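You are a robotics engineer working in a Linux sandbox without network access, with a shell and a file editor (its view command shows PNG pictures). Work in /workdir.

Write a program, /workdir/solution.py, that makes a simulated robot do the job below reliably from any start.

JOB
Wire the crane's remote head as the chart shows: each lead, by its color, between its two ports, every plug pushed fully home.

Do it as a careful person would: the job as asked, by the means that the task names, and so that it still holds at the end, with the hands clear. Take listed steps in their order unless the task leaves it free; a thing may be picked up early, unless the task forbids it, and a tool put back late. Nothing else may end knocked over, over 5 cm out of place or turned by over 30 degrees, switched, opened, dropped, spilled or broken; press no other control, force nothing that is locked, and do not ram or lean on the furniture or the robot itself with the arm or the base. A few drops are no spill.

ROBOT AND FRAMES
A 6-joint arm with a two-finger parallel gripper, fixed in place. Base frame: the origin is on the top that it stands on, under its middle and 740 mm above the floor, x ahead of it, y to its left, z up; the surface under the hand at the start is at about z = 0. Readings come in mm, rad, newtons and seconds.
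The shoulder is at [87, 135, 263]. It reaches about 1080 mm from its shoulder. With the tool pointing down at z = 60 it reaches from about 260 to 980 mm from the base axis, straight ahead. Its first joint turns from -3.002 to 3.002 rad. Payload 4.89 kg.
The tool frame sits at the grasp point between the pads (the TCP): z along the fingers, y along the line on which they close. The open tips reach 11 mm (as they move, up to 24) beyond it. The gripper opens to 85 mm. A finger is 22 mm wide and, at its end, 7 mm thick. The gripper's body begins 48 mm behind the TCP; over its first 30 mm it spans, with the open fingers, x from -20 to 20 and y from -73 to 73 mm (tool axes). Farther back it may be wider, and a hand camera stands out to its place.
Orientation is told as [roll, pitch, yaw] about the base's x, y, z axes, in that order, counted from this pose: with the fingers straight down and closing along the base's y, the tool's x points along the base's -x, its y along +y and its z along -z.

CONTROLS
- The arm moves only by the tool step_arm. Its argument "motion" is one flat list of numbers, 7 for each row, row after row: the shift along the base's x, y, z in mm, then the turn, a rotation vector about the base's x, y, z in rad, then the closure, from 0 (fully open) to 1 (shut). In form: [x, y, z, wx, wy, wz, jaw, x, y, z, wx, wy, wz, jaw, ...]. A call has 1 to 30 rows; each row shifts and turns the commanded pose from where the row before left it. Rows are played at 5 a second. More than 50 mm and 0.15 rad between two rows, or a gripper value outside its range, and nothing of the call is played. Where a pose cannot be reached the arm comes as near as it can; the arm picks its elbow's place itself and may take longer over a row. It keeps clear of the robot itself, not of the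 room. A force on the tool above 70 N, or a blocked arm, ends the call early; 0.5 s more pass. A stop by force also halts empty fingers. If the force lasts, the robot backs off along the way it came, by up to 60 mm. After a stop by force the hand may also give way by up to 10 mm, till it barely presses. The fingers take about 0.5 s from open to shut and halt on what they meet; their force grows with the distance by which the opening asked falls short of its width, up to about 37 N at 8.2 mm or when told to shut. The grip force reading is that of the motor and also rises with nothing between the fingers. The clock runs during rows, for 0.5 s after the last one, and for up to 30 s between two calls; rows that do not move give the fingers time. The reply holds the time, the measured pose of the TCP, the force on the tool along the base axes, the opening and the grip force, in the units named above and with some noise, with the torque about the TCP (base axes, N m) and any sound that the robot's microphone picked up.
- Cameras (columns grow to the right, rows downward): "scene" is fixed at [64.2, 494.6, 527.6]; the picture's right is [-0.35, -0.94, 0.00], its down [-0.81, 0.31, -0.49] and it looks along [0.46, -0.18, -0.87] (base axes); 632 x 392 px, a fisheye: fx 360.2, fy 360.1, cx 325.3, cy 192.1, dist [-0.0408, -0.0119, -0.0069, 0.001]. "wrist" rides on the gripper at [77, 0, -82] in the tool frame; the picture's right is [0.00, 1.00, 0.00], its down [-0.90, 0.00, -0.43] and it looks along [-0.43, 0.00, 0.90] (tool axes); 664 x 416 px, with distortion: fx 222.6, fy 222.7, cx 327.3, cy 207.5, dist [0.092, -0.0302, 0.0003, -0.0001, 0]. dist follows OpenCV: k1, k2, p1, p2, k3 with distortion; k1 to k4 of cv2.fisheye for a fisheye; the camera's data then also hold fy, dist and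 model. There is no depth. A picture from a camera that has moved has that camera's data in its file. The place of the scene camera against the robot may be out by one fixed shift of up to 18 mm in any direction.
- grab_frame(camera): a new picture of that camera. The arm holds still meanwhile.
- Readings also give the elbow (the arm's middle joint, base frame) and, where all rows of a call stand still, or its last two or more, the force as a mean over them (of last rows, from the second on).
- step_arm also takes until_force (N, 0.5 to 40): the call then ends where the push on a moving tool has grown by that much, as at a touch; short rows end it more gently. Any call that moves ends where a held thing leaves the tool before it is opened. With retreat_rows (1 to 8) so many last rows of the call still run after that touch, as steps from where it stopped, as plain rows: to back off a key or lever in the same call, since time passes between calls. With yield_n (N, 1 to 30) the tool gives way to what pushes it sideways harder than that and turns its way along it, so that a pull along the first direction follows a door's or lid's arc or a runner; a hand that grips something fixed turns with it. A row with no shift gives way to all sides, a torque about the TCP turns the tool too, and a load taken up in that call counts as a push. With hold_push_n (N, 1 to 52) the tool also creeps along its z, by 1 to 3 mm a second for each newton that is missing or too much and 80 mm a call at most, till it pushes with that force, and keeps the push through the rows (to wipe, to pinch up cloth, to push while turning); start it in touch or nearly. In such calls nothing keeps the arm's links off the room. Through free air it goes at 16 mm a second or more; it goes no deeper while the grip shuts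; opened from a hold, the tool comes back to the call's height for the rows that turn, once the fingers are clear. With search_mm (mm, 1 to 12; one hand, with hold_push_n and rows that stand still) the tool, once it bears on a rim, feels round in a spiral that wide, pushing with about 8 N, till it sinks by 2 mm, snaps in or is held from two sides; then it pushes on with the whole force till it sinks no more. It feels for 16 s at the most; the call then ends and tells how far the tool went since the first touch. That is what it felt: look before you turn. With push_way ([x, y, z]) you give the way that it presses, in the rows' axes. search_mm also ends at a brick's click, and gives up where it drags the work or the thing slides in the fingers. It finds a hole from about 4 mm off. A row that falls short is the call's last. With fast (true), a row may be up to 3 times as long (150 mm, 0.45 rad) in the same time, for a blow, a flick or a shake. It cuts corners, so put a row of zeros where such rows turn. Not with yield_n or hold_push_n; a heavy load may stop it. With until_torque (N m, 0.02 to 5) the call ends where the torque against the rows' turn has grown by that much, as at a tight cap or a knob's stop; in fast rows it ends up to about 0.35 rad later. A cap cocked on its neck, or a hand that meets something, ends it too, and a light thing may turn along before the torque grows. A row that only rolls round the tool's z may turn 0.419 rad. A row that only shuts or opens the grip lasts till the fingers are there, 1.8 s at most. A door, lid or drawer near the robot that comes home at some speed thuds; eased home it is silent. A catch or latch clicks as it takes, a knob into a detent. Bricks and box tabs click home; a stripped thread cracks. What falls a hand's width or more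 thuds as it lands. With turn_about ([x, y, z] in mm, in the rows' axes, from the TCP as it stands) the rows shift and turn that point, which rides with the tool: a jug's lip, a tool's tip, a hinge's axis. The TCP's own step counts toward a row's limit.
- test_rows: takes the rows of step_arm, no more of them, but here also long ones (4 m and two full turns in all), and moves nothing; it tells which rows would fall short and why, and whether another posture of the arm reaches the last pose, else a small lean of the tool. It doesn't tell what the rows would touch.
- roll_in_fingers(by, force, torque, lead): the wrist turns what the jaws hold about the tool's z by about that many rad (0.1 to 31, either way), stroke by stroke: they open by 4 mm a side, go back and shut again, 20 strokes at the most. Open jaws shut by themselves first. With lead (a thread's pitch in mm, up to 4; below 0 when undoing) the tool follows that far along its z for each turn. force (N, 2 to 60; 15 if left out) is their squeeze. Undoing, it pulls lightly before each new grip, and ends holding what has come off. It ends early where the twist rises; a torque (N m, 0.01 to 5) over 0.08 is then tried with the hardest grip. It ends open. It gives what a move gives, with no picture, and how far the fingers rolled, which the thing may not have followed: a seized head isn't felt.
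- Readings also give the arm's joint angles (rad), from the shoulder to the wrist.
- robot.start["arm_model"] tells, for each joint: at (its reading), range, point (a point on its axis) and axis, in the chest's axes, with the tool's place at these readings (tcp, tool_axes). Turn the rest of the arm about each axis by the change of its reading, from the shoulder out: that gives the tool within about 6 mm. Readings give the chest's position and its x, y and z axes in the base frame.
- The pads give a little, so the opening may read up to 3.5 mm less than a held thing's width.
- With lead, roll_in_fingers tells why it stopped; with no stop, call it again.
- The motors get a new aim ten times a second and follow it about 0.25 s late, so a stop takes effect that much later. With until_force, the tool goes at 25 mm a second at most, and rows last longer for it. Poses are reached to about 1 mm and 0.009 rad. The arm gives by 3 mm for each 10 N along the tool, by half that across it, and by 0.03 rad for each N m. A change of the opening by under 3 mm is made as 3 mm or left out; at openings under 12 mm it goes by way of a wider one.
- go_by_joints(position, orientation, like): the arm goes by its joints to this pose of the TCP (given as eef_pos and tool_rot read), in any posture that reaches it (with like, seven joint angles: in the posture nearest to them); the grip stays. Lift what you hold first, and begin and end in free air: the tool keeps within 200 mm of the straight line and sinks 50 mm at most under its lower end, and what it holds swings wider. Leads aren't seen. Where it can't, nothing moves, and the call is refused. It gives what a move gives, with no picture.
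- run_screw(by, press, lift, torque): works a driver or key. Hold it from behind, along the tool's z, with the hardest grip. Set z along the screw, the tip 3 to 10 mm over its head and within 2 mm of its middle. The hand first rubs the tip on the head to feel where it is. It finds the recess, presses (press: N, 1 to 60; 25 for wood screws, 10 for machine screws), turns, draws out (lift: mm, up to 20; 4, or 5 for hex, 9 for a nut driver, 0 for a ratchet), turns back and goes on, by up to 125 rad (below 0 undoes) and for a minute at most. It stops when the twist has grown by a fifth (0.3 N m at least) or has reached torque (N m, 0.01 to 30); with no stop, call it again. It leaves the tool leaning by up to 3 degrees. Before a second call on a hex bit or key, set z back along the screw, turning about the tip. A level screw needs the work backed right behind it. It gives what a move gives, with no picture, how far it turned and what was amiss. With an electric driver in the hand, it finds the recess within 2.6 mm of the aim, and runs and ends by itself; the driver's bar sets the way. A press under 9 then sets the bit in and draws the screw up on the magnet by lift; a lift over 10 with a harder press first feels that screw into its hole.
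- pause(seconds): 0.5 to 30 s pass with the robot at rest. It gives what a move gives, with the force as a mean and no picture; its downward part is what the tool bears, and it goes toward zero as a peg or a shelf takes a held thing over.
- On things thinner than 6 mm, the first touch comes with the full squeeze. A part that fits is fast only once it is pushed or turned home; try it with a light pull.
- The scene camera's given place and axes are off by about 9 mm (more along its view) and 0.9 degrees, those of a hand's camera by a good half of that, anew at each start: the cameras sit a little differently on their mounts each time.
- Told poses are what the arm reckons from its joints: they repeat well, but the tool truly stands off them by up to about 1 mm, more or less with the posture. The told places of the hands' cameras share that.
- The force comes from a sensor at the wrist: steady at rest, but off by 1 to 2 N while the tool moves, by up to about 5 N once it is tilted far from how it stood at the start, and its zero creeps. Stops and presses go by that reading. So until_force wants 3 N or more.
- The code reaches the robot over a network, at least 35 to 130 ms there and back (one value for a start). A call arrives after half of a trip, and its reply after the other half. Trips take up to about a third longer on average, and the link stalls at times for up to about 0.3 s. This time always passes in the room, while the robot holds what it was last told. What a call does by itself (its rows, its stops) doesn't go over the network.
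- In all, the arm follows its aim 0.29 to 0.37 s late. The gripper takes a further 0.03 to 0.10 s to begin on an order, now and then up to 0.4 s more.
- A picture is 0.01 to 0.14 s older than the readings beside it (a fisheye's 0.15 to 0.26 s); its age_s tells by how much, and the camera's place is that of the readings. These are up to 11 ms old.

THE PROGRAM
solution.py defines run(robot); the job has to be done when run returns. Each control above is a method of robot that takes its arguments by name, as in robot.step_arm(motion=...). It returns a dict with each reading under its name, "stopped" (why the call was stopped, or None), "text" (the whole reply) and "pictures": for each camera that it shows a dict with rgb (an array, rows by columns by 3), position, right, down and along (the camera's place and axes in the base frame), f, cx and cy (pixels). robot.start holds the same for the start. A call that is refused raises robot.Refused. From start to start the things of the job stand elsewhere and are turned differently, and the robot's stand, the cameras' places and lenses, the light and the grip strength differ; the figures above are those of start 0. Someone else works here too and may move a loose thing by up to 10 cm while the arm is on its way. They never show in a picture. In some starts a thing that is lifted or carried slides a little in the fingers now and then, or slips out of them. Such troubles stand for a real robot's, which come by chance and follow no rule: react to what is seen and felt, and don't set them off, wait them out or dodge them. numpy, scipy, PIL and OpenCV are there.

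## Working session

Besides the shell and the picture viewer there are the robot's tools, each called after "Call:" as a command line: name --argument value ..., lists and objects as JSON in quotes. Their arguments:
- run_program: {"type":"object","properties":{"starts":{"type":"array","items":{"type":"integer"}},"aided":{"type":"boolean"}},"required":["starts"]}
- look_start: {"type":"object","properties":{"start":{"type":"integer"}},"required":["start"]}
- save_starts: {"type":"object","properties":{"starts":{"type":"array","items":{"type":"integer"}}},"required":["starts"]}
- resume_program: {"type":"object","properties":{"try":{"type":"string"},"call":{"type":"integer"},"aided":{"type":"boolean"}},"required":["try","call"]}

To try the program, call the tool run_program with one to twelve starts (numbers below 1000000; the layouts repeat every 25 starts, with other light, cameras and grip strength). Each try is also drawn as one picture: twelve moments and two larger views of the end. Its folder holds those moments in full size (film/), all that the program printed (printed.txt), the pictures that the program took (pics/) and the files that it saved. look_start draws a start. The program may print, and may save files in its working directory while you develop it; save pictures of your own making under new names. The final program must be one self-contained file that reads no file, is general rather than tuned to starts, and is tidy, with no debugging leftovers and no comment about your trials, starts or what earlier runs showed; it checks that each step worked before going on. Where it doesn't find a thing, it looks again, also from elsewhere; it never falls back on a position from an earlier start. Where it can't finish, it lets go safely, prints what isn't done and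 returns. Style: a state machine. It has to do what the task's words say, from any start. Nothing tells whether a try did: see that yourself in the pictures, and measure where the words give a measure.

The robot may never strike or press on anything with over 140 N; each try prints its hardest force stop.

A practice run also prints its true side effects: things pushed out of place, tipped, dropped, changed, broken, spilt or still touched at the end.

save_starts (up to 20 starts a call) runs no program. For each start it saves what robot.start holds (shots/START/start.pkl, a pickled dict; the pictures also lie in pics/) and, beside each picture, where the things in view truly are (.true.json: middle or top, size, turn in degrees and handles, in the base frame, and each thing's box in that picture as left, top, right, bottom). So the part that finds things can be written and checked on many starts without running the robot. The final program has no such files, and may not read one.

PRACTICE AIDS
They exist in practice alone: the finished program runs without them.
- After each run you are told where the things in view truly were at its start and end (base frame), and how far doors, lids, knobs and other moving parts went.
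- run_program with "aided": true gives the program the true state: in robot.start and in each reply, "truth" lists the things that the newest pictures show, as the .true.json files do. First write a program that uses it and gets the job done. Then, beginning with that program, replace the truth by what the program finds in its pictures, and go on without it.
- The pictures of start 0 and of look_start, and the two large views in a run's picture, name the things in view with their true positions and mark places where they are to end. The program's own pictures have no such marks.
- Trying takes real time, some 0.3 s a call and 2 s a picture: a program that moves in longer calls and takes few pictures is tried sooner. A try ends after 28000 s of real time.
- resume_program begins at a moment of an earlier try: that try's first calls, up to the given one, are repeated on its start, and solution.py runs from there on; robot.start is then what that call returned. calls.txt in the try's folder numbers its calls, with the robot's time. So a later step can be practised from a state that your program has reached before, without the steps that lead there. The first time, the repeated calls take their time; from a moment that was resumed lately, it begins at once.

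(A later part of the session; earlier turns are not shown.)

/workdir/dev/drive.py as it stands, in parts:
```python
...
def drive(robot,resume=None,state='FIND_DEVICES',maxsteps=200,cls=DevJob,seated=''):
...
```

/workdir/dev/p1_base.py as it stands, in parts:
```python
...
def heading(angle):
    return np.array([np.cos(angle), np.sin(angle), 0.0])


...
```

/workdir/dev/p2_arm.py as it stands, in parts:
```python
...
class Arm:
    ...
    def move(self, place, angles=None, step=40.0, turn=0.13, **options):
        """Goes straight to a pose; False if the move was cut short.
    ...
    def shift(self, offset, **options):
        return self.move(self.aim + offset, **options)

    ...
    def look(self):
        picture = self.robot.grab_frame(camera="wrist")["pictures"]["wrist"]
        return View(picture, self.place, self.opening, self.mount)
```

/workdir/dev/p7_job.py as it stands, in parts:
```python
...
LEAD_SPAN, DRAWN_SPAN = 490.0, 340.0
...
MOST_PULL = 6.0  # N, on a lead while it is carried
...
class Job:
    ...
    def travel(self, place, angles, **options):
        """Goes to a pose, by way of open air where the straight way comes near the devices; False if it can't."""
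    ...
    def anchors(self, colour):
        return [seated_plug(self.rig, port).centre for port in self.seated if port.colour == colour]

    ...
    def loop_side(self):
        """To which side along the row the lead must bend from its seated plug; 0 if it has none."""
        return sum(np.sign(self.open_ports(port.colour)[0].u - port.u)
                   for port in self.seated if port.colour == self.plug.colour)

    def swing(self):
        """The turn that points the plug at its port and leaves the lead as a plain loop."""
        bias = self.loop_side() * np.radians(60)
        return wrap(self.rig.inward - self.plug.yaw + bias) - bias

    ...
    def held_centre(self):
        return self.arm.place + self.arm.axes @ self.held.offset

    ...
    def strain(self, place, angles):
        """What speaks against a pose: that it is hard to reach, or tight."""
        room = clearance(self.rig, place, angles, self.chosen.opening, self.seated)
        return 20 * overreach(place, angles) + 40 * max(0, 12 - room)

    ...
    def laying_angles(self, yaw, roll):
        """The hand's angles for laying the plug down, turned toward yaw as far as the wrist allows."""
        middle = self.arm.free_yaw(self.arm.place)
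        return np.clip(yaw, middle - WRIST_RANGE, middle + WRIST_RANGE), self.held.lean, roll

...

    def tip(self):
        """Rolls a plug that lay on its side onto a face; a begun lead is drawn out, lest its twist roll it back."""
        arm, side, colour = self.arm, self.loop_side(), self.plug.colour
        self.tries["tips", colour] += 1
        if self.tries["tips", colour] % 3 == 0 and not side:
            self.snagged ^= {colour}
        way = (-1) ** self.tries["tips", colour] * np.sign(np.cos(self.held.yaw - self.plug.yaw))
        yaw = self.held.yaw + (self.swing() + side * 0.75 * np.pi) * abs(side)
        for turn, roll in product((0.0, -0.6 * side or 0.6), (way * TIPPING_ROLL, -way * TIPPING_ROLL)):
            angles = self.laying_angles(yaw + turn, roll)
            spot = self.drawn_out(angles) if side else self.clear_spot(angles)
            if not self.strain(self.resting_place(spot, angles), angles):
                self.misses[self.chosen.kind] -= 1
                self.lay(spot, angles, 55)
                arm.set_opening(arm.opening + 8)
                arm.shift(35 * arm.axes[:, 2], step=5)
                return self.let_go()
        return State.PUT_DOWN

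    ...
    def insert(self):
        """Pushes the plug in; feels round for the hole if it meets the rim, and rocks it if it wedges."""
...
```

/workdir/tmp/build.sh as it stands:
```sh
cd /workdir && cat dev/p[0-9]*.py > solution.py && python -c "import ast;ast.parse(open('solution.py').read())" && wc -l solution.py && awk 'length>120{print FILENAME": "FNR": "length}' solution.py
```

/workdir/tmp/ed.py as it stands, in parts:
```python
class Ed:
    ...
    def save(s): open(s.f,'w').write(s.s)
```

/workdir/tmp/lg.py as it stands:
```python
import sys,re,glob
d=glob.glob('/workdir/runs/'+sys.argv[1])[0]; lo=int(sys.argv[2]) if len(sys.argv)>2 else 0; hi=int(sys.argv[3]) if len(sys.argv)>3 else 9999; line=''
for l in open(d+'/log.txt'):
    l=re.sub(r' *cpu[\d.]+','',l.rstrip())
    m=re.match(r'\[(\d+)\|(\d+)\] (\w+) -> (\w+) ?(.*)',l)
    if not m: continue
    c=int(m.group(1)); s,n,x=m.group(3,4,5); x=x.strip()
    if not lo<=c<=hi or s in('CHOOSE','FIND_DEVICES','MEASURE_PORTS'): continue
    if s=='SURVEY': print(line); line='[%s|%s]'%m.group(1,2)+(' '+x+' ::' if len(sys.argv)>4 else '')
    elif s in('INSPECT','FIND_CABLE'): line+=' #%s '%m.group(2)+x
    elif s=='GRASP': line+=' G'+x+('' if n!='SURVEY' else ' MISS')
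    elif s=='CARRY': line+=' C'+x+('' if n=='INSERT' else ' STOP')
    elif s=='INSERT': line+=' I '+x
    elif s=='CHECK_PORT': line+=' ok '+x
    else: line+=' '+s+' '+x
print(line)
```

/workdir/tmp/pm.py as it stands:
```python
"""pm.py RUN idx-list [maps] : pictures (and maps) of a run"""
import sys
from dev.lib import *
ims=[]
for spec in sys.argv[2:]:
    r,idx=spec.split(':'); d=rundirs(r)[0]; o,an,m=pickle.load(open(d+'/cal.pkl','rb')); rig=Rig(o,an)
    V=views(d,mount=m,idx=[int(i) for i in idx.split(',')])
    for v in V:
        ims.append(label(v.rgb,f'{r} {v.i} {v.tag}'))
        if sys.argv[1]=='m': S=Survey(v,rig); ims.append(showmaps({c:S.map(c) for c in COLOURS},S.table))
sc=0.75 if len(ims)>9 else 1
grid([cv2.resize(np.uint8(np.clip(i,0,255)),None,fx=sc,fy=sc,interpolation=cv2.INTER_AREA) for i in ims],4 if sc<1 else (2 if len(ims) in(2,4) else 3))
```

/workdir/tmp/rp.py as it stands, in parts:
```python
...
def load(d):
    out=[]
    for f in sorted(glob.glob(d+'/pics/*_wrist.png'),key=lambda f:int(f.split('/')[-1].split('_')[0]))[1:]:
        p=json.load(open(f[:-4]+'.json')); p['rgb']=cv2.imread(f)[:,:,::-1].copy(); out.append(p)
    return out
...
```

View /workdir/tmp/g.png

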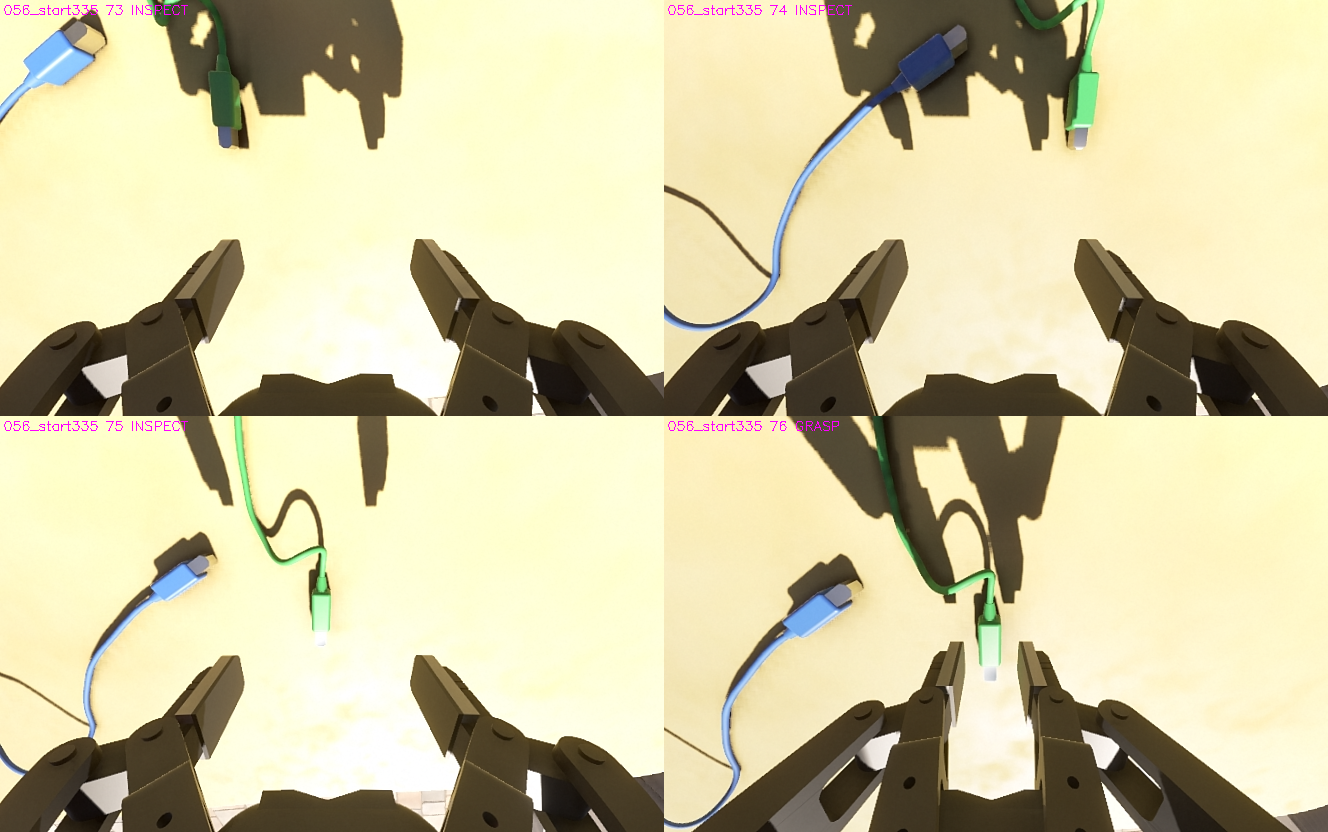

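```bash
cd /workdir && cat > solution.py <<'E'
import sys; sys.path.insert(0,"/workdir")
from dev.drive import *
class J(DevJob):
    def tip(s):
        arm=s.arm; anchor=s.anchors(s.plug.colour)[0]
        side=s.loop_side()
        yaw=s.held.yaw+s.swing()+side*np.pi
        angles=s.laying_angles(yaw,0.0)
        print('angles',np.degrees(angles),np.degrees(s.held.yaw),np.degrees(s.swing()))
        arm.closure=1.0
        arm.shift(40*UP,step=6)
        s.travel(anchor+340*s.outward+25*UP,angles,step=10,until_force=6)
        arm.look()
        for k in range(40):
            f0=arm.force if k==0 else f0
            arm.shift((10 if k<8 else 3)*s.outward,step=5)
            F=(arm.force-f0)@s.outward
            print('%.0f:%.1f'%(np.linalg.norm(s.held_centre()-anchor),F),end=' ')
            if F<-4.5: break
        arm.look()
        arm.move(anchor+340*s.outward+25*UP,step=10)
        arm.look()
        return super().tip()
def run(robot):
    drive(robot,resume=('056_start335',519),state='SURVEY',maxsteps=9,seated='rw',cls=J)
E
python - <<'E'
import pickle
print([h for h in pickle.load(open('/workdir/runs/056_start335/hist.pkl','rb')) if 500<h['call']<530])
E
```

```text
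[{'call': 501, 'next': 'INSERT', 'seated': [6, 7, 1, 0]}, {'call': 517, 'next': 'CHECK_PORT', 'seated': [6, 7, 1, 0]}, {'call': 519, 'next': 'SURVEY', 'seated': [7, 4, 1, 6, 0]}, {'call': 525, 'next': 'CHOOSE', 'seated': [7, 4, 1, 6, 0]}, {'call': 527, 'next': 'INSPECT', 'seated': [7, 4, 1, 6, 0]}]
```

Call:
resume_program --try "056_start335" --call 519 --aided true

```text
start 335: the program ran to its end; ended at 997 s after 75 calls; force stops 0; side effects: rh green lead b is still touched; picture: runs/057_start335/film.png
truly, at the start (base frame, mm): red lead middle [293.0, -830.0, 3.0]; red plug middle [363.0, -744.0, 7.0], turned -33.0 degrees; red plug middle [320.0, -716.0, 7.0], turned -33.0 degrees; green lead middle [350.0, -709.0, 7.0]; green plug middle [334.0, -639.0, 7.0], turned -28.0 degrees; green plug middle [288.0, -614.0, 7.0], turned -28.0 degrees; blue lead middle [449.0, -298.0, 3.0]; blue plug middle [450.0, -429.0, 7.0], turned 169.0 degrees; blue plug middle [399.0, -419.0, 7.0], turned 169.0 degrees; white lead middle [389.0, -459.0, 3.0]; white plug middle [359.0, -570.0, 6.0], turned 152.0 degrees; white plug middle [313.0, -546.0, 6.0], turned 152.0 degrees
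truly, at the end (base frame, mm): red lead middle [347.0, -809.0, 23.0]; red plug middle [241.0, -750.0, 40.0], turned 90.0 degrees; red plug middle [241.0, -855.0, 40.0], turned 91.0 degrees; green lead middle [397.0, -464.0, 18.0]; green plug middle [240.0, -535.0, 40.0], turned 90.0 degrees; green plug middle [580.0, -486.0, 11.0], turned 139.0 degrees; blue lead middle [585.0, -622.0, 15.0]; blue plug middle [501.0, -463.0, 7.0], turned -157.0 degrees; blue plug middle [548.0, -795.0, 7.0], turned -45.0 degrees; white lead middle [349.0, -356.0, 20.0]; white plug middle [242.0, -414.0, 39.0], turned 91.0 degrees; white plug middle [242.0, -300.0, 40.0], turned 90.0 degrees
angles [-0.05364594 -0.          0.        ] -8.19046085317925 -171.86318508494278
355:-0.3 365:0.0 375:-0.2 385:-0.7 394:-0.3 404:-0.3 414:-0.6 424:-0.6 427:-0.6 430:-0.2 433:-0.6 436:-0.7 439:-0.5 442:-1.0 445:-1.3 448:-1.1 451:-0.7 454:-1.5 457:-2.9 459:-5.0 g:tip g:tip | 5 {}
```

```bash
cd /workdir && python tmp/lg.py 057_start335; grep PIC runs/057_start335/moves.txt | tr '\n' ';'; python tmp/pm.py p 057_start335:8,9,10,14,16,17
```

```text
[519|0] #4 G(-315,310,7) h172 m0.81 ERR(12,-0,0) dy-178 tp0 >0 {L0 b4 op30 sw-172 f0 c132} Gw13.9 TIP out(-214,351)
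[575|11] #14 G(-204,346,9) h159 m0.81 p-5 ERR(1,-0,-0) dy-2 tp0 >0 {L0 b4 op30 sw-159 f0 c166} Gw13.9
521 PIC 0 SURVEY;523 PIC 1 SURVEY;525 PIC 2 SURVEY;527 PIC 3 CHOOSE;529 PIC 4 INSPECT;531 PIC 5 INSPECT;533 PIC 6 INSPECT;537 PIC 7 GRASP;543 PIC 8 TIP;564 PIC 9 TIP;566 PIC 10 TIP;577 PIC 11 SURVEY;579 PIC 12 SURVEY;581 PIC 13 SURVEY;583 PIC 14 INSPECT;585 PIC 15 INSPECT;587 PIC 16 INSPECT;591 PIC 17 GRASP;
```

View /workdir/tmp/g.png

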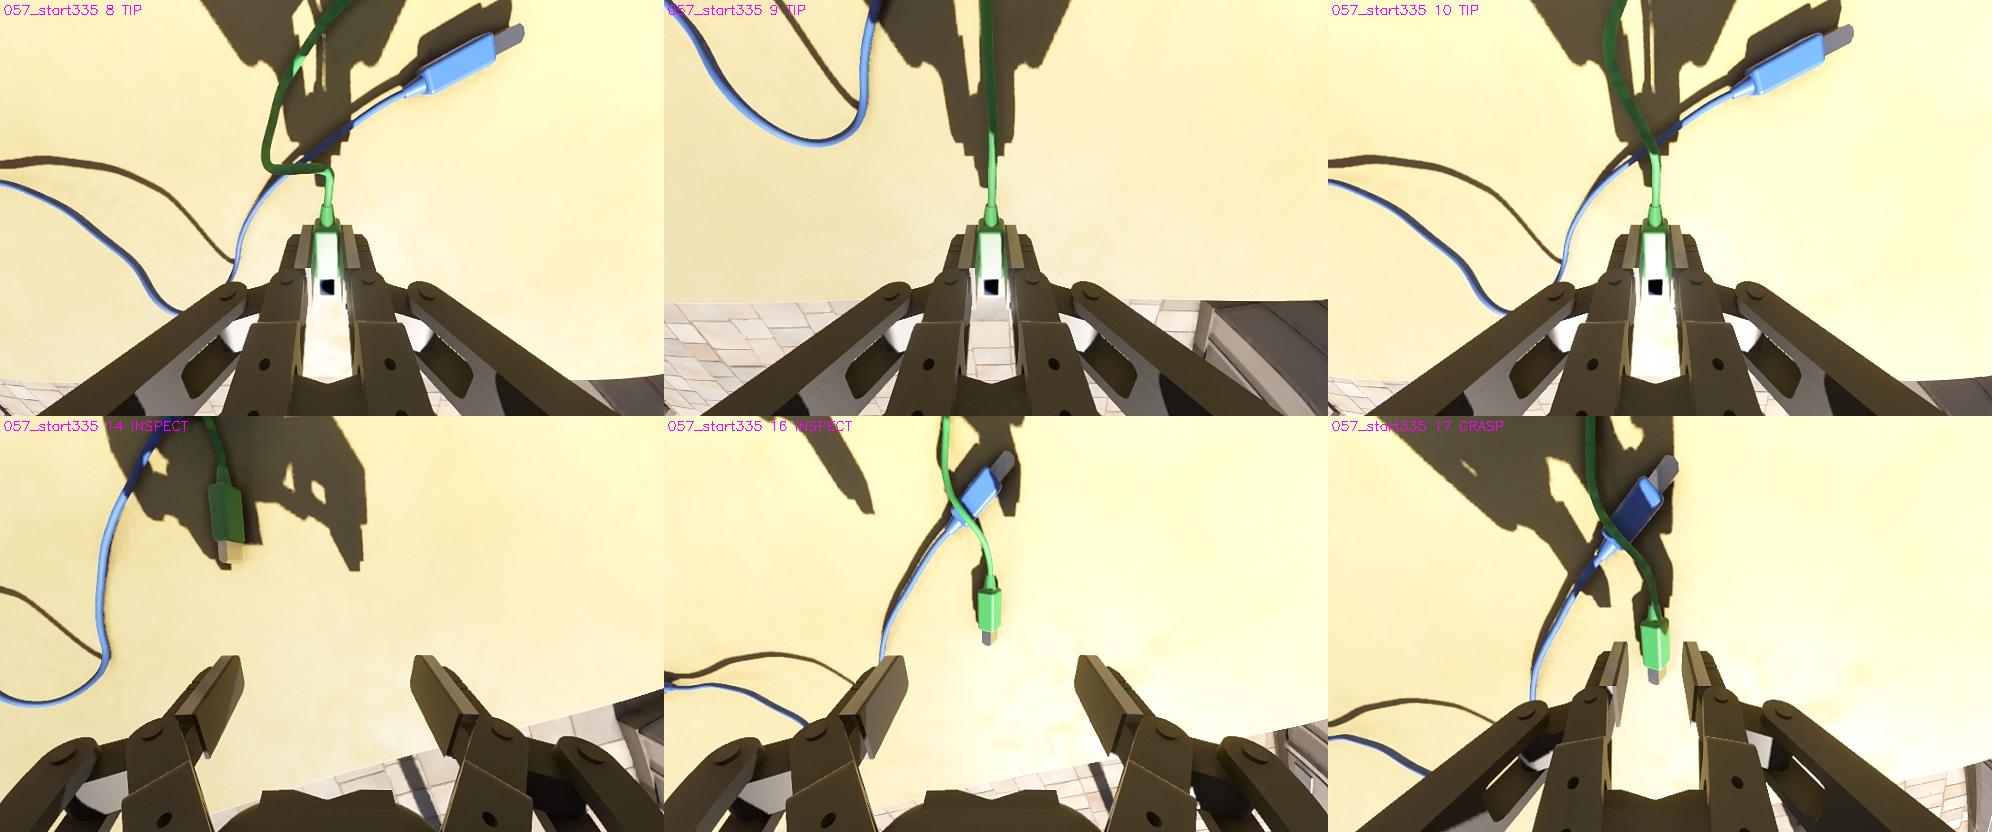

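```bash
cd /workdir && cat > solution.py <<'E'
import sys; sys.path.insert(0,"/workdir")
from dev.drive import *
class J(DevJob):
    def __init__(s,r):
        super().__init__(r); s.tries['tips','green']=1
def run(robot):
    drive(robot,resume=('057_start335',575),state='SURVEY',maxsteps=22,seated='rw4',cls=J)
E
```

```text
(no output)
```

Call:
resume_program --try "057_start335" --call 575 --aided true

```text
start 335: the program ran to its end; ended at 1177 s after 123 calls; force stops 0; side effects: none; picture: runs/058_start335/film.png
truly, at the start (base frame, mm): red lead middle [293.0, -830.0, 3.0]; red plug middle [363.0, -744.0, 7.0], turned -33.0 degrees; red plug middle [320.0, -716.0, 7.0], turned -33.0 degrees; green lead middle [350.0, -709.0, 7.0]; green plug middle [334.0, -639.0, 7.0], turned -28.0 degrees; green plug middle [288.0, -614.0, 7.0], turned -28.0 degrees; blue lead middle [449.0, -298.0, 3.0]; blue plug middle [450.0, -429.0, 7.0], turned 169.0 degrees; blue plug middle [399.0, -419.0, 7.0], turned 169.0 degrees; white lead middle [389.0, -459.0, 3.0]; white plug middle [359.0, -570.0, 6.0], turned 152.0 degrees; white plug middle [313.0, -546.0, 6.0], turned 152.0 degrees
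truly, at the end (base frame, mm): red lead middle [347.0, -809.0, 23.0]; red plug middle [241.0, -750.0, 40.0], turned 90.0 degrees; red plug middle [241.0, -855.0, 40.0], turned 91.0 degrees; green lead middle [419.0, -545.0, 16.0]; green plug middle [240.0, -535.0, 40.0], turned 89.0 degrees; green plug middle [572.0, -650.0, 10.0], turned -124.0 degrees; blue lead middle [585.0, -622.0, 15.0]; blue plug middle [501.0, -463.0, 7.0], turned -160.0 degrees; blue plug middle [548.0, -795.0, 7.0], turned -45.0 degrees; white lead middle [349.0, -356.0, 20.0]; white plug middle [242.0, -414.0, 39.0], turned 91.0 degrees; white plug middle [242.0, -300.0, 40.0], turned 90.0 degrees; wiring chart middle [-16.0, -544.0, 183.0], turned 88.0 degrees
g:tip g:bad g:tip g:tip | 5 {}
```

```bash
cd /workdir && python tmp/lg.py 058_start335; grep PIC runs/058_start335/moves.txt | grep GRASP | tr '\n' ';'; python tmp/pm.py p 058_start335:12,13,19,20,26,27; sed -n 1,75p dev/p5_plugs.py
```

```text
[575|0] #3 G(-204,346,9) h159 m0.82 p-5 ERR(1,-0,-1) dy-2 tp0 >0 {L0 b4 op30 sw-159 f0 c165} Gw13.9 TIP out(-39,335)
[603|7] #10 G(-38,332,9) h139 m0.82 p-5 ERR(2,-1,-0) dy-1 tp0 >0 {L0 b4 op30 sw-139 f0 c157} Gw19.1 PUT_DOWN to(-38,232)
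[628|14] #17 G(-38,231,9) h93 m0.76 p-6 ERR(2,-2,-1) dy-3 tp0 >0 {L20 b2 op30 sw-93 f0 c46} Gw13.9 TIP out(-214,351)
[657|21] #27 G(-207,353,8) h163 m0.84 p-2 >0 {L20 b2 op30 sw-163 f0 c81} Gw13.9 TIP out(-39,335)
[692|31]
591 PIC 6 GRASP;619 PIC 13 GRASP;644 PIC 20 GRASP;679 PIC 30 GRASP;

# ---------------------------------------------------------------- plugs and leads in pictures

COLOURS = ("red", "green", "blue", "white")
BODY_LENGTH = 32.0
BODIES = {"red": (13.0, 13.0), "green": (15.0, 14.0), "blue": (15.0, 14.0), "white": (21.0, 13.0)}
NOSES = {"red": (10.0, 5.5, 5.5), "green": (13.0, 11.7, 8.0), "blue": (13.0, 11.7, 8.0), "white": (9.0, 14.0, 4.5)}


@dataclass(frozen=True, eq=False)
class Plug:
    """A plug by the middle of its body; the x of its axes points along the nose."""
    colour: str
    centre: np.ndarray
    yaw: float
    pitch: float = 0.0
    on_side: bool = False
    match: float = 0.0

    @property
    def axes(self):
        return turned(self.yaw, self.pitch)

    @property
    def section(self):
        """Width and height as it lies."""
        return BODIES[self.colour][::-1 if self.on_side else 1]

    def flat(self):
        """The same plug, taken to lie on its broad face."""
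        return replace(self, on_side=False, centre=np.r_[self.centre[:2], BODIES[self.colour][1] / 2])

    def outlines(self):
        """Corner points of the body, the sleeve, the start of the cable and the nose."""
        rear = -BODY_LENGTH / 2
        nose, *nose_section = NOSES[self.colour]
        nose_section = nose_section[::-1 if self.on_side else 1]
        parts = [prism(rear, -rear, *np.subtract(self.section, 0.8)), cone(rear, 4.2, rear - 11, 2.8),
                 cone(rear - 11, 2.3, rear - 22, 2.3), prism(-rear, nose - rear, *nose_section)]
        axes = self.axes
        return [self.centre + part @ axes.T for part in parts]


class Stretch(Plug):
    """A short, straight piece of a lead's cable."""
    section = (4.0, 4.0)


@cache
def prism(back, front, width, height):
    return np.array([[x, y * width / 2, z * height / 2] for x in (back, front) for y in (-1, 1) for z in (-1, 1)])


@cache
def cone(back, back_radius, front, front_radius):
    return np.array([[x, radius * np.cos(turn), radius * np.sin(turn)] for turn in np.arange(6) * np.pi / 3
                     for x, radius in ((back, back_radius), (front, front_radius))])


def depth_inside(corners, pixels):
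    """How far each pixel lies inside the hull of the corners; below 0 outside."""
    hull = corners[cv2.convexHull(np.float32(corners), returnPoints=False).ravel()]
    edges = np.roll(hull, -1, 0) - hull
    normals = edges[:, ::-1] * [-1, 1] / (np.hypot(*edges.T)[:, None] + 1e-9)
    return (normals @ pixels.T - (normals * hull).sum(1)[:, None]).min(0)


def surroundings(image, mask):
    """The median of the masked pixels round each pixel of an 8-bit image."""
    nearest = distance_transform_edt(~mask[::4, ::4], return_distances=False, return_indices=True)
    return cv2.resize(np.float32(cv2.medianBlur(image[::4, ::4][tuple(nearest)], 25)), mask.shape[::-1])


def blueness(red, blue):
```

View /workdir/tmp/g.png

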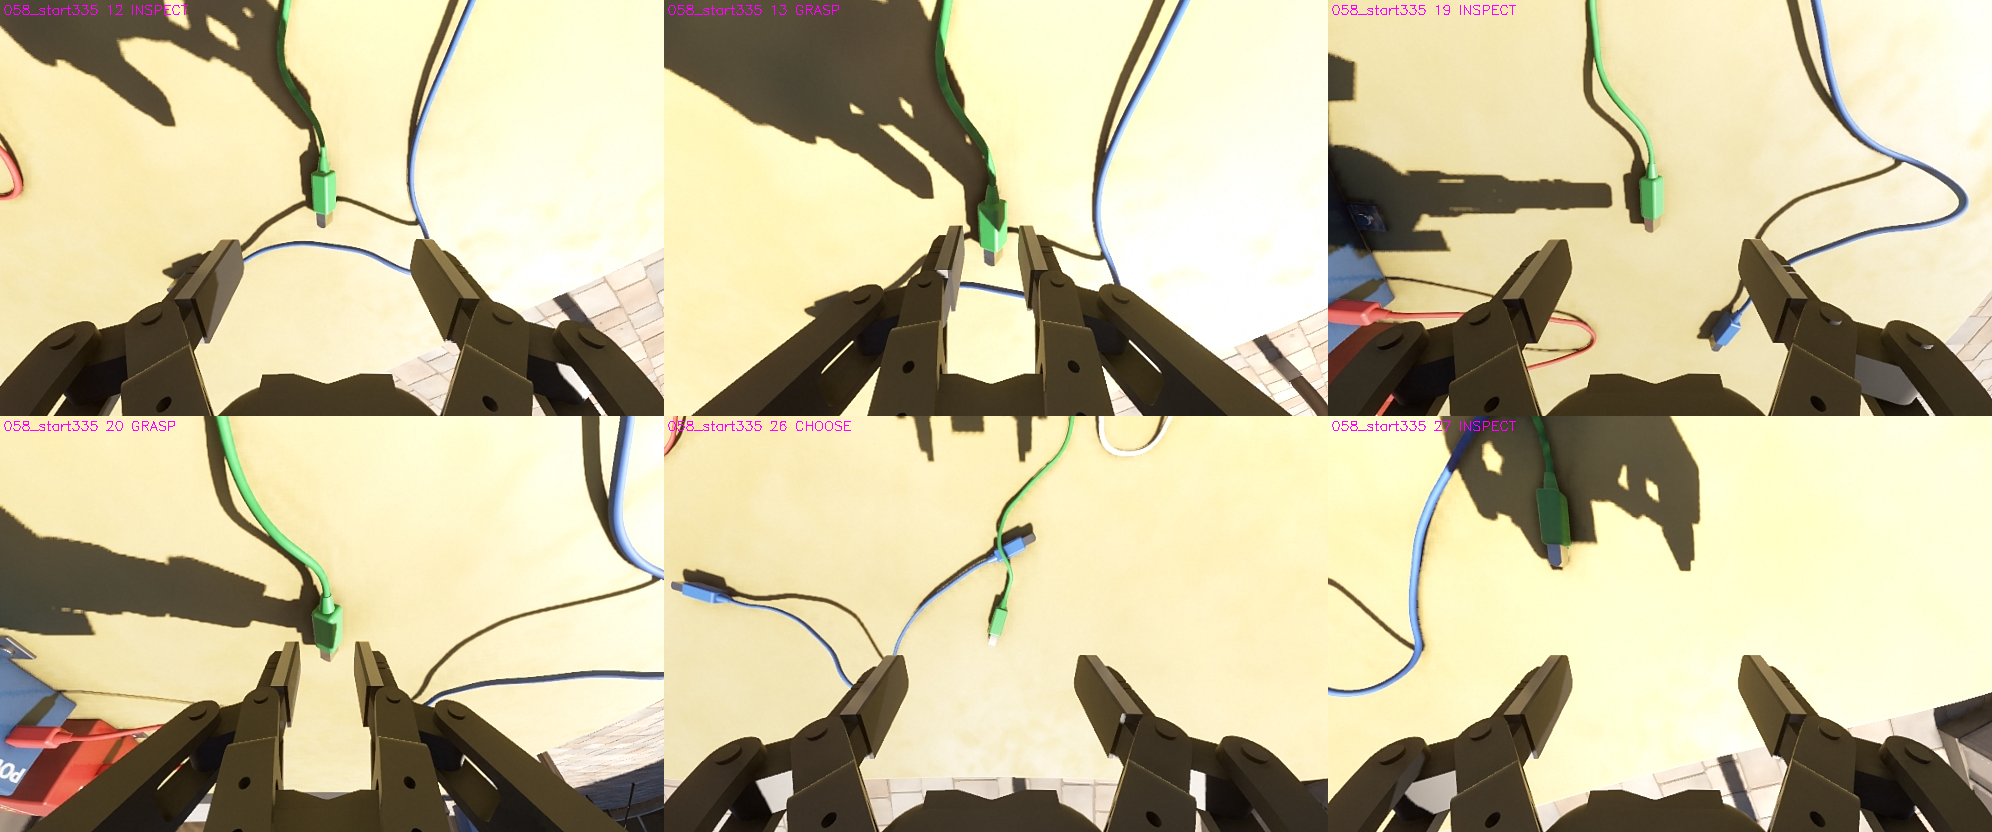

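```bash
cd /workdir && python - <<'E'
import sys; sys.path.insert(0,'/workdir')
from tmp.ed import Ed
e=Ed('dev/p7_job.py')
e.rep('''    def tip(self):''','''        for turn, roll in product((0.0, -0.6 * side or 0.6)''','''    def draw_taut(self):
        """Pulls the kinks out of a begun lead, and leaves it a bend in the plane of the held plug's broad faces."""
        anchor, held = self.anchors(self.plug.colour)[0], self.held
        yaw = held.yaw + self.swing() + self.loop_side() * np.pi
        lean = held.lean - np.copysign(np.pi / 4, held.lean + 0.1)

        def pose(turn, span):
            place = anchor + span * heading(self.rig.inward + np.pi + turn) + 50 * UP
            return place, (self.laying_angles(yaw + turn, 0.0)[0], lean, held.roll)

        turn = min(np.radians(np.arange(-50, 51, 10)), key=lambda turn: self.strain(*pose(turn, LEAD_SPAN))
                   + 40 * abs(turn) + 100 * abs(pose(turn, 0)[1][0] - yaw - turn))
        self.arm.shift(55 * UP, step=6)
        if self.travel(*pose(turn, DRAWN_SPAN), step=10, until_force=MOST_PULL):
            self.arm.move(*pose(turn, LEAD_SPAN), step=1.5, until_force=3)
            self.arm.move(*pose(turn, DRAWN_SPAN), step=15)

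    def tip(self):
        """Rolls a plug that lay on its side onto a face; a begun lead is drawn out, lest its twist roll it back."""
        arm, side, colour = self.arm, self.loop_side(), self.plug.colour
        self.tries["tips", colour] += 1
        if self.tries["tips", colour] % 3 == 0 and side:
            self.draw_taut()
        elif self.tries["tips", colour] % 3 == 0:
            self.snagged ^= {colour}
        way = (-1) ** self.tries["tips", colour] * np.sign(np.cos(self.held.yaw - self.plug.yaw))
        yaw = self.held.yaw + (self.swing() + side * 0.75 * np.pi) * abs(side)
''')
e.save()
E
cat > solution.py <<'E'
import sys; sys.path.insert(0,"/workdir")
from dev.drive import *
class J(DevJob):
    def __init__(s,r):
        super().__init__(r); s.tries['tips','green']=2
def run(robot):
    drive(robot,resume=('056_start335',519),state='SURVEY',maxsteps=22,seated='rw',cls=J)
E
```

```text
(no output)
```

Call:
resume_program --try "056_start335" --call 519 --aided true

```text
start 335: the program ran to its end; ended at 1192 s after 162 calls; force stops 0; side effects: none; picture: runs/059_start335/film.png
truly, at the start (base frame, mm): red lead middle [293.0, -830.0, 3.0]; red plug middle [363.0, -744.0, 7.0], turned -33.0 degrees; red plug middle [320.0, -716.0, 7.0], turned -33.0 degrees; green lead middle [350.0, -709.0, 7.0]; green plug middle [334.0, -639.0, 7.0], turned -28.0 degrees; green plug middle [288.0, -614.0, 7.0], turned -28.0 degrees; blue lead middle [449.0, -298.0, 3.0]; blue plug middle [450.0, -429.0, 7.0], turned 169.0 degrees; blue plug middle [399.0, -419.0, 7.0], turned 169.0 degrees; white lead middle [389.0, -459.0, 3.0]; white plug middle [359.0, -570.0, 6.0], turned 152.0 degrees; white plug middle [313.0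, -546.0, 6.0], turned 152.0 degrees
truly, at the end (base frame, mm): red lead middle [347.0, -809.0, 23.0]; red plug middle [241.0, -750.0, 40.0], turned 90.0 degrees; red plug middle [241.0, -855.0, 40.0], turned 91.0 degrees; green lead middle [419.0, -531.0, 17.0]; green plug middle [240.0, -534.0, 40.0], turned 92.0 degrees; green plug middle [571.0, -645.0, 12.0], turned -98.0 degrees; blue lead middle [585.0, -622.0, 15.0]; blue plug middle [501.0, -463.0, 7.0], turned -160.0 degrees; blue plug middle [548.0, -795.0, 7.0], turned -45.0 degrees; white lead middle [349.0, -356.0, 20.0]; white plug middle [242.0, -414.0, 39.0], turned 91.0 degrees; white plug middle [242.0, -300.0, 40.0], turned 90.0 degrees
g:tip g:tip g:tip g:tip | 5 {}
```

```bash
cd /workdir && python tmp/lg.py 059_start335; grep -v PIC runs/059_start335/moves.txt | grep TIP | head -22 | cut -c1-190;  grep PIC runs/059_start335/moves.txt | grep GRASP | tr '\n' ';'
```

```text
[519|0] #4 G(-315,309,7) h172 m0.83 ERR(12,1,0) dy-178 tp0 >0 {L0 b4 op30 sw-172 f0 c132} Gw13.9 TIP out(-214,351)
[557|8] #17 G(-204,352,13) h167 m0.83 p-14 ERR(5,4,3) dy-90 tp-13 >0 {L0 b4 op30 sw-167 f0 c173} Gw13.9 TIP out(-39,335)
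[597|21] #24 G(-55,339,12) h136 m0.85 p-11 ERR(5,4,3) dy-91 tp-10 >0 {L0 b4 op30 sw-136 f0 c164} Gw13.9 TIP out(-214,351)
[625|28] #37 G(-210,352,12) h169 m0.82 p-14 ERR(6,5,3) dy-90 tp-13 >0 {L0 b4 op30 sw-169 f0 c172} Gw13.9 TIP out(-39,335)
[673|41]
541 TIP t 914.3 11 {} [534.8, -372.7, 80.1] [0.0, 0.0, -0.143] F [0.5, -0.7, -1.0] w 13.9 43.9 q7 -0.745  []
542 TIP t 916.6 7 {'until_force': 6.0} [553.1, -399.1, 86.8] [0.005, 0.47, 0.154] F [0.5, -0.9, 0.0] w 13.9 43.7 q7 -0.852  []
543 TIP t 918.5 5 {'until_force': 6.0} [565.0, -416.8, 90.4] [-0.002, 0.782, 0.345] F [0.9, -1.4, 0.4] w 13.9 43.8 q7 -0.855  []
544 TIP t 925.1 29 {'until_force': 3} [603.5, -403.4, 90.0] [-0.002, 0.782, 0.344] F [1.0, -1.7, 0.7] w 13.9 44.1 q7 -0.806  []
545 TIP t 931.7 29 {'until_force': 3} [643.0, -388.9, 90.0] [-0.002, 0.782, 0.344] F [0.0, -1.6, 0.3] w 13.9 43.6 q7 -0.761  []
546 TIP t 936.6 29 {'until_force': 3} [668.7, -380.0, 89.7] [0.0, 0.78, 0.346] F [-1.6, -2.2, -0.3] w 13.9 44.2 q7 -0.735 stopped in row 21: the force on the tool changed by as much as was a
547 TIP t 939.2 9 {} [565.0, -417.5, 91.1] [-0.002, 0.789, 0.344] F [1.4, -1.1, 0.3] w 13.9 43.9 q7 -0.85  []
548 TIP t 940.4 2 {} [568.1, -417.2, 90.8] [-0.002, 0.789, 0.344] F [1.3, -1.6, -0.1] w 13.9 43.9 q7 -0.848  []
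549 TIP t 942.6 7 {'until_force': 6.0} [573.6, -428.6, 89.9] [-0.253, 0.584, 0.058] F [0.7, -1.3, -0.1] w 13.9 44.0 q7 -0.752  []
550 TIP t 945.2 7 {'until_force': 6.0} [578.4, -440.1, 87.9] [-0.501, 0.38, -0.244] F [0.4, -1.5, -0.7] w 13.9 43.6 q7 -0.518  []
551 TIP t 947.4 7 {'until_force': 6.0} [583.9, -451.0, 85.8] [-0.754, 0.174, -0.536] F [0.4, -1.8, -0.4] w 13.9 43.9 q7 -0.171  []
552 TIP t 949.4 6 {'until_force': 6.0} [588.3, -460.5, 84.1] [-0.961, 0.0, -0.785] F [0.2, -1.6, -0.2] w 13.9 43.2 q7 0.271  []
553 TIP t 953.2 15 {'until_force': 6} [588.9, -460.9, 29.6] [-0.961, 0.0, -0.785] F [0.7, -2.0, 0.4] w 13.9 44.0 q7 0.271  []
554 TIP t 954.6 2 {} [588.9, -460.9, 29.5] [-0.961, 0.0, -0.785] F [0.8, -1.6, 0.1] w 22.1 0.1 q7 0.271  ['mean force: [0.79, -1.94, 0.31]']
555 TIP t 957.0 8 {} [608.6, -441.1, 49.8] [-0.961, 0.0, -0.785] F [0.3, -2.2, -0.2] w 21.4 0.1 q7 0.332  []
556 TIP t 958.4 2 {} [608.6, -441.1, 49.8] [-0.961, 0.0, -0.785] F [0.5, -2.2, 0.1] w 29.7 0.0 q7 0.332  ['mean force: [0.28, -1.92, 0.02]']
557 TIP t 960.2 5 {} [608.7, -441.2, 110.3] [-0.96, 0.0, -0.785] F [0.4, -1.9, -0.4] w 29.7 0.2 q7 0.332  []
589 TIP t 1007.4 10 {} [580.2, -483.9, 80.1] [-0.002, 0.0, -0.218] F [0.4, -0.8, -1.5] w 13.9 43.7 q7 -0.719  []
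590 TIP t 1010.7 7 {'until_force': 6.0} [571.0, -541.1, 82.7] [0.321, -0.079, -0.41] F [0.8, -0.2, -1.2] w 13.9 43.9 q7 -0.716  []
591 TIP t 1014.0 7 {'until_force': 6.0} [561.1, -597.9, 84.7] [0.647, -0.16, -0.602] F [1.2, 0.7, -1.4] w 13.9 43.7 q7 -0.775  []
592 TIP t 1017.4 7 {'until_force': 6.0} [551.0, -655.1, 86.7] [0.963, -0.239, -0.789] F [1.3, 0.8, -1.3] w 13.9 43.7 q7 -0.911  []
593 TIP t 1021.2 15 {'until_force': 6} [551.7, -654.6, 31.9] [0.962, -0.239, -0.789] F [1.1, 0.3, -0.9] w 13.9 44.0 q7 -0.909  []
537 PIC 7 GRASP;585 PIC 20 GRASP;613 PIC 27 GRASP;653 PIC 40 GRASP;
```

```bash
cd /workdir && python tmp/pm.py p 059_start335:17,18,19,24,25,26
```

```text
(no output)
```

View /workdir/tmp/g.png

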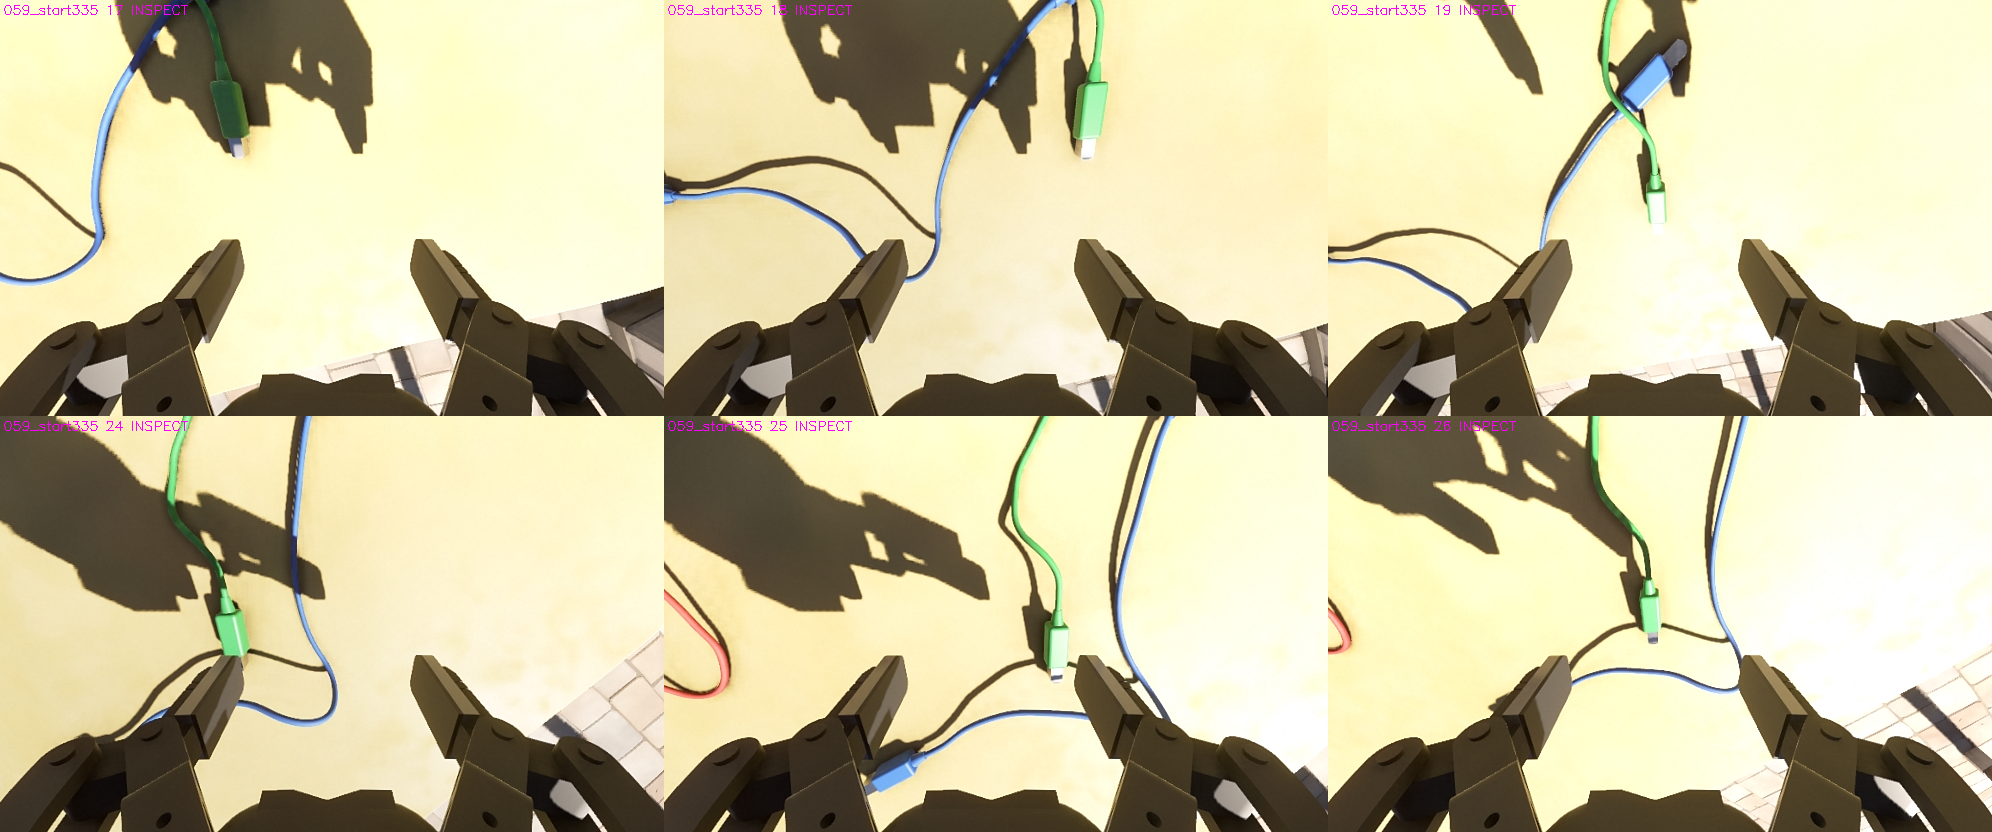

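```bash
cd /workdir && cat > solution.py <<'E'
import sys; sys.path.insert(0,"/workdir")
from dev.drive import *
class J(DevJob):
    def __init__(s,r):
        super().__init__(r); s.tries['tips','green']=2
    def draw_taut(self):
        anchor, held = self.anchors(self.plug.colour)[0], self.held
        yaw = held.yaw + self.swing() + self.loop_side() * np.pi
        way = (-1) ** self.tries["tips", 'green'] * np.sign(np.cos(self.held.yaw - self.plug.yaw))
        def pose(turn, span):
            place = anchor + span * heading(self.rig.inward + np.pi + turn) + 90 * UP
            return place, (self.laying_angles(yaw + turn, 0.0)[0], held.lean, way*np.radians(100))
        turn = min(np.radians(np.arange(-50, 51, 10)), key=lambda turn: self.strain(*pose(turn, LEAD_SPAN))
                   + 40 * abs(turn) + 100 * abs(pose(turn, 0)[1][0] - yaw - turn))
        self.arm.shift(95 * UP, step=6)
        print(turn,self.strain(*pose(turn, LEAD_SPAN)))
        if self.travel(*pose(turn, DRAWN_SPAN), step=10, until_force=MOST_PULL):
            self.arm.move(*pose(turn, LEAD_SPAN), step=1.5, until_force=4); self.arm.look()
            self.arm.move(*pose(turn, DRAWN_SPAN), step=15); self.arm.look()
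def run(robot):
    drive(robot,resume=('056_start335',519),state='SURVEY',maxsteps=17,seated='rw',cls=J)
E
```

```text
(no output)
```

Call:
resume_program --try "056_start335" --call 519 --aided true

```text
start 335: the program ran to its end; ended at 1045 s after 100 calls; force stops 0; side effects: rh green lead b is still touched; picture: runs/060_start335/film.png
truly, at the start (base frame, mm): red lead middle [293.0, -830.0, 3.0]; red plug middle [363.0, -744.0, 7.0], turned -33.0 degrees; red plug middle [320.0, -716.0, 7.0], turned -33.0 degrees; green lead middle [350.0, -709.0, 7.0]; green plug middle [334.0, -639.0, 7.0], turned -28.0 degrees; green plug middle [288.0, -614.0, 7.0], turned -28.0 degrees; blue lead middle [449.0, -298.0, 3.0]; blue plug middle [450.0, -429.0, 7.0], turned 169.0 degrees; blue plug middle [399.0, -419.0, 7.0], turned 169.0 degrees; white lead middle [389.0, -459.0, 3.0]; white plug middle [359.0, -570.0, 6.0], turned 152.0 degrees; white plug middle [313.0, -546.0, 6.0], turned 152.0 degrees
truly, at the end (base frame, mm): red lead middle [347.0, -809.0, 23.0]; red plug middle [241.0, -750.0, 40.0], turned 90.0 degrees; red plug middle [241.0, -855.0, 40.0], turned 91.0 degrees; green lead middle [351.0, -596.0, 31.0]; green plug middle [240.0, -535.0, 40.0], turned 90.0 degrees; green plug middle [268.0, -689.0, 54.0], turned 28.0 degrees; blue lead middle [585.0, -622.0, 15.0]; blue plug middle [501.0, -463.0, 7.0], turned -160.0 degrees; blue plug middle [548.0, -795.0, 7.0], turned -45.0 degrees; white lead middle [349.0, -356.0, 20.0]; white plug middle [242.0, -414.0, 39.0], turned 91.0 degrees; white plug middle [242.0, -300.0, 40.0], turned 90.0 degrees; wiring chart middle [-16.0, -544.0, 183.0], turned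 88.0 degrees
0.17453292519943295 2886.364705622883
g:tip REFUSE g:? g:mv | 5 {}
```

```bash
cd /workdir && cat runs/060_start335/log.txt | cut -c1-200
```

```text
[519|0] SURVEY -> CHOOSE B(-217,278) cpu0.6
[525|3] CHOOSE -> INSPECT  cpu0.8
[527|4] INSPECT -> GRASP G(-315,309,7) h172 m0.82 ERR(12,1,0) dy-178 tp0 >0 {L0 b4 op30 sw-172 f0 c132} cpu0.3
[534|7] GRASP -> TIP w13.9 cpu0.1
[540|8] TIP -> SURVEY  out(-214,351) cpu0.1
[550|8] SURVEY -> CHOOSE G(-202,299) B(-215,280) cpu0.8
[556|11] CHOOSE -> INSPECT  cpu4.4
[568|17] INSPECT -> CHOOSE G(-190,310,7) h132 m0.80 ERR(12,2,-1) dy-179 tp0 >0 {none of 152} cpu0.5
[574|20] CHOOSE -> INSPECT  cpu0.0
[574|20] INSPECT -> GRASP G(-190,311,7) h131 m0.82 ERR(12,0,-1) dy-180 tp0 >aside {L-25 r-7 b-6 hi op24 f69 c200} cpu0.5
[581|23] GRASP -> PUT_DOWN w14.5 cpu0.1
[587|24] PUT_DOWN -> SURVEY  to(-109,252) TIP cpu0.4
[593|24] SURVEY -> CHOOSE G(-111,255) B(-217,278) cpu0.7
[599|27] CHOOSE -> INSPECT  cpu0.8
[601|28] INSPECT -> GRASP G(-108,251,9) h87 m0.78 p-3 ERR(11,1,1) dy180 tp0 >0 {L0 b4 op30 sw-87 f0 c87} cpu0.3
[608|31] GRASP -> CARRY w14.5 cpu0.1
[614|32] CARRY -> INSERT  (0.5,6.5,-0.7) p2 y-62 cpu0.0
```

```bash
cd /workdir && sed -i 's/+ 90 \* UP/+ 170 * UP/; s/shift(95 \* UP, step=6)/shift(180 * UP, step=10)/; s/radians(100)/radians(95)/; s/maxsteps=17/maxsteps=16/' solution.py
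```

```text
(no output)
```

Call:
resume_program --try "056_start335" --call 519 --aided true

```text
start 335: the program ran to its end; ended at 1071 s after 102 calls; force stops 0; side effects: none; picture: runs/061_start335/film.png
truly, at the start (base frame, mm): red lead middle [293.0, -830.0, 3.0]; red plug middle [363.0, -744.0, 7.0], turned -33.0 degrees; red plug middle [320.0, -716.0, 7.0], turned -33.0 degrees; green lead middle [350.0, -709.0, 7.0]; green plug middle [334.0, -639.0, 7.0], turned -28.0 degrees; green plug middle [288.0, -614.0, 7.0], turned -28.0 degrees; blue lead middle [449.0, -298.0, 3.0]; blue plug middle [450.0, -429.0, 7.0], turned 169.0 degrees; blue plug middle [399.0, -419.0, 7.0], turned 169.0 degrees; white lead middle [389.0, -459.0, 3.0]; white plug middle [359.0, -570.0, 6.0], turned 152.0 degrees; white plug middle [313.0, -546.0, 6.0], turned 152.0 degrees
truly, at the end (base frame, mm): red lead middle [347.0, -809.0, 23.0]; red plug middle [241.0, -750.0, 40.0], turned 90.0 degrees; red plug middle [241.0, -855.0, 40.0], turned 91.0 degrees; green lead middle [396.0, -469.0, 19.0]; green plug middle [240.0, -535.0, 40.0], turned 89.0 degrees; green plug middle [579.0, -487.0, 7.0], turned 145.0 degrees; blue lead middle [585.0, -622.0, 15.0]; blue plug middle [501.0, -463.0, 7.0], turned -160.0 degrees; blue plug middle [548.0, -795.0, 7.0], turned -45.0 degrees; white lead middle [349.0, -356.0, 20.0]
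0.0 0.0
g:tip g:tip g:tip | 5 {}
```

```bash
cd /workdir && python - <<'E'
import sys; sys.path.insert(0,'/workdir')
from tmp.ed import Ed
e=Ed('dev/p7_job.py')
e.rep('    def draw_taut(self):','    def tip(self):','')
e.sub('''        if self.tries["tips", colour] % 3 == 0 and side:
            self.draw_taut()
        elif self.tries["tips", colour] % 3 == 0:
''','''        if self.tries["tips", colour] % 3 == 0 and not side:
''')
e.save()
E
sh tmp/build.sh; python tmp/unused.py; awk 'length>120' solution.py | wc -l; python -c "import ast;ast.parse(open('solution.py').read())"; diff old/sol_051.py solution.py | grep -c '^[<>]'; cp solution.py old/sol_062.py; mkdir -p old/dev062; cp dev/p*.py old/dev062/
```

```text
1707 solution.py
0
51
```

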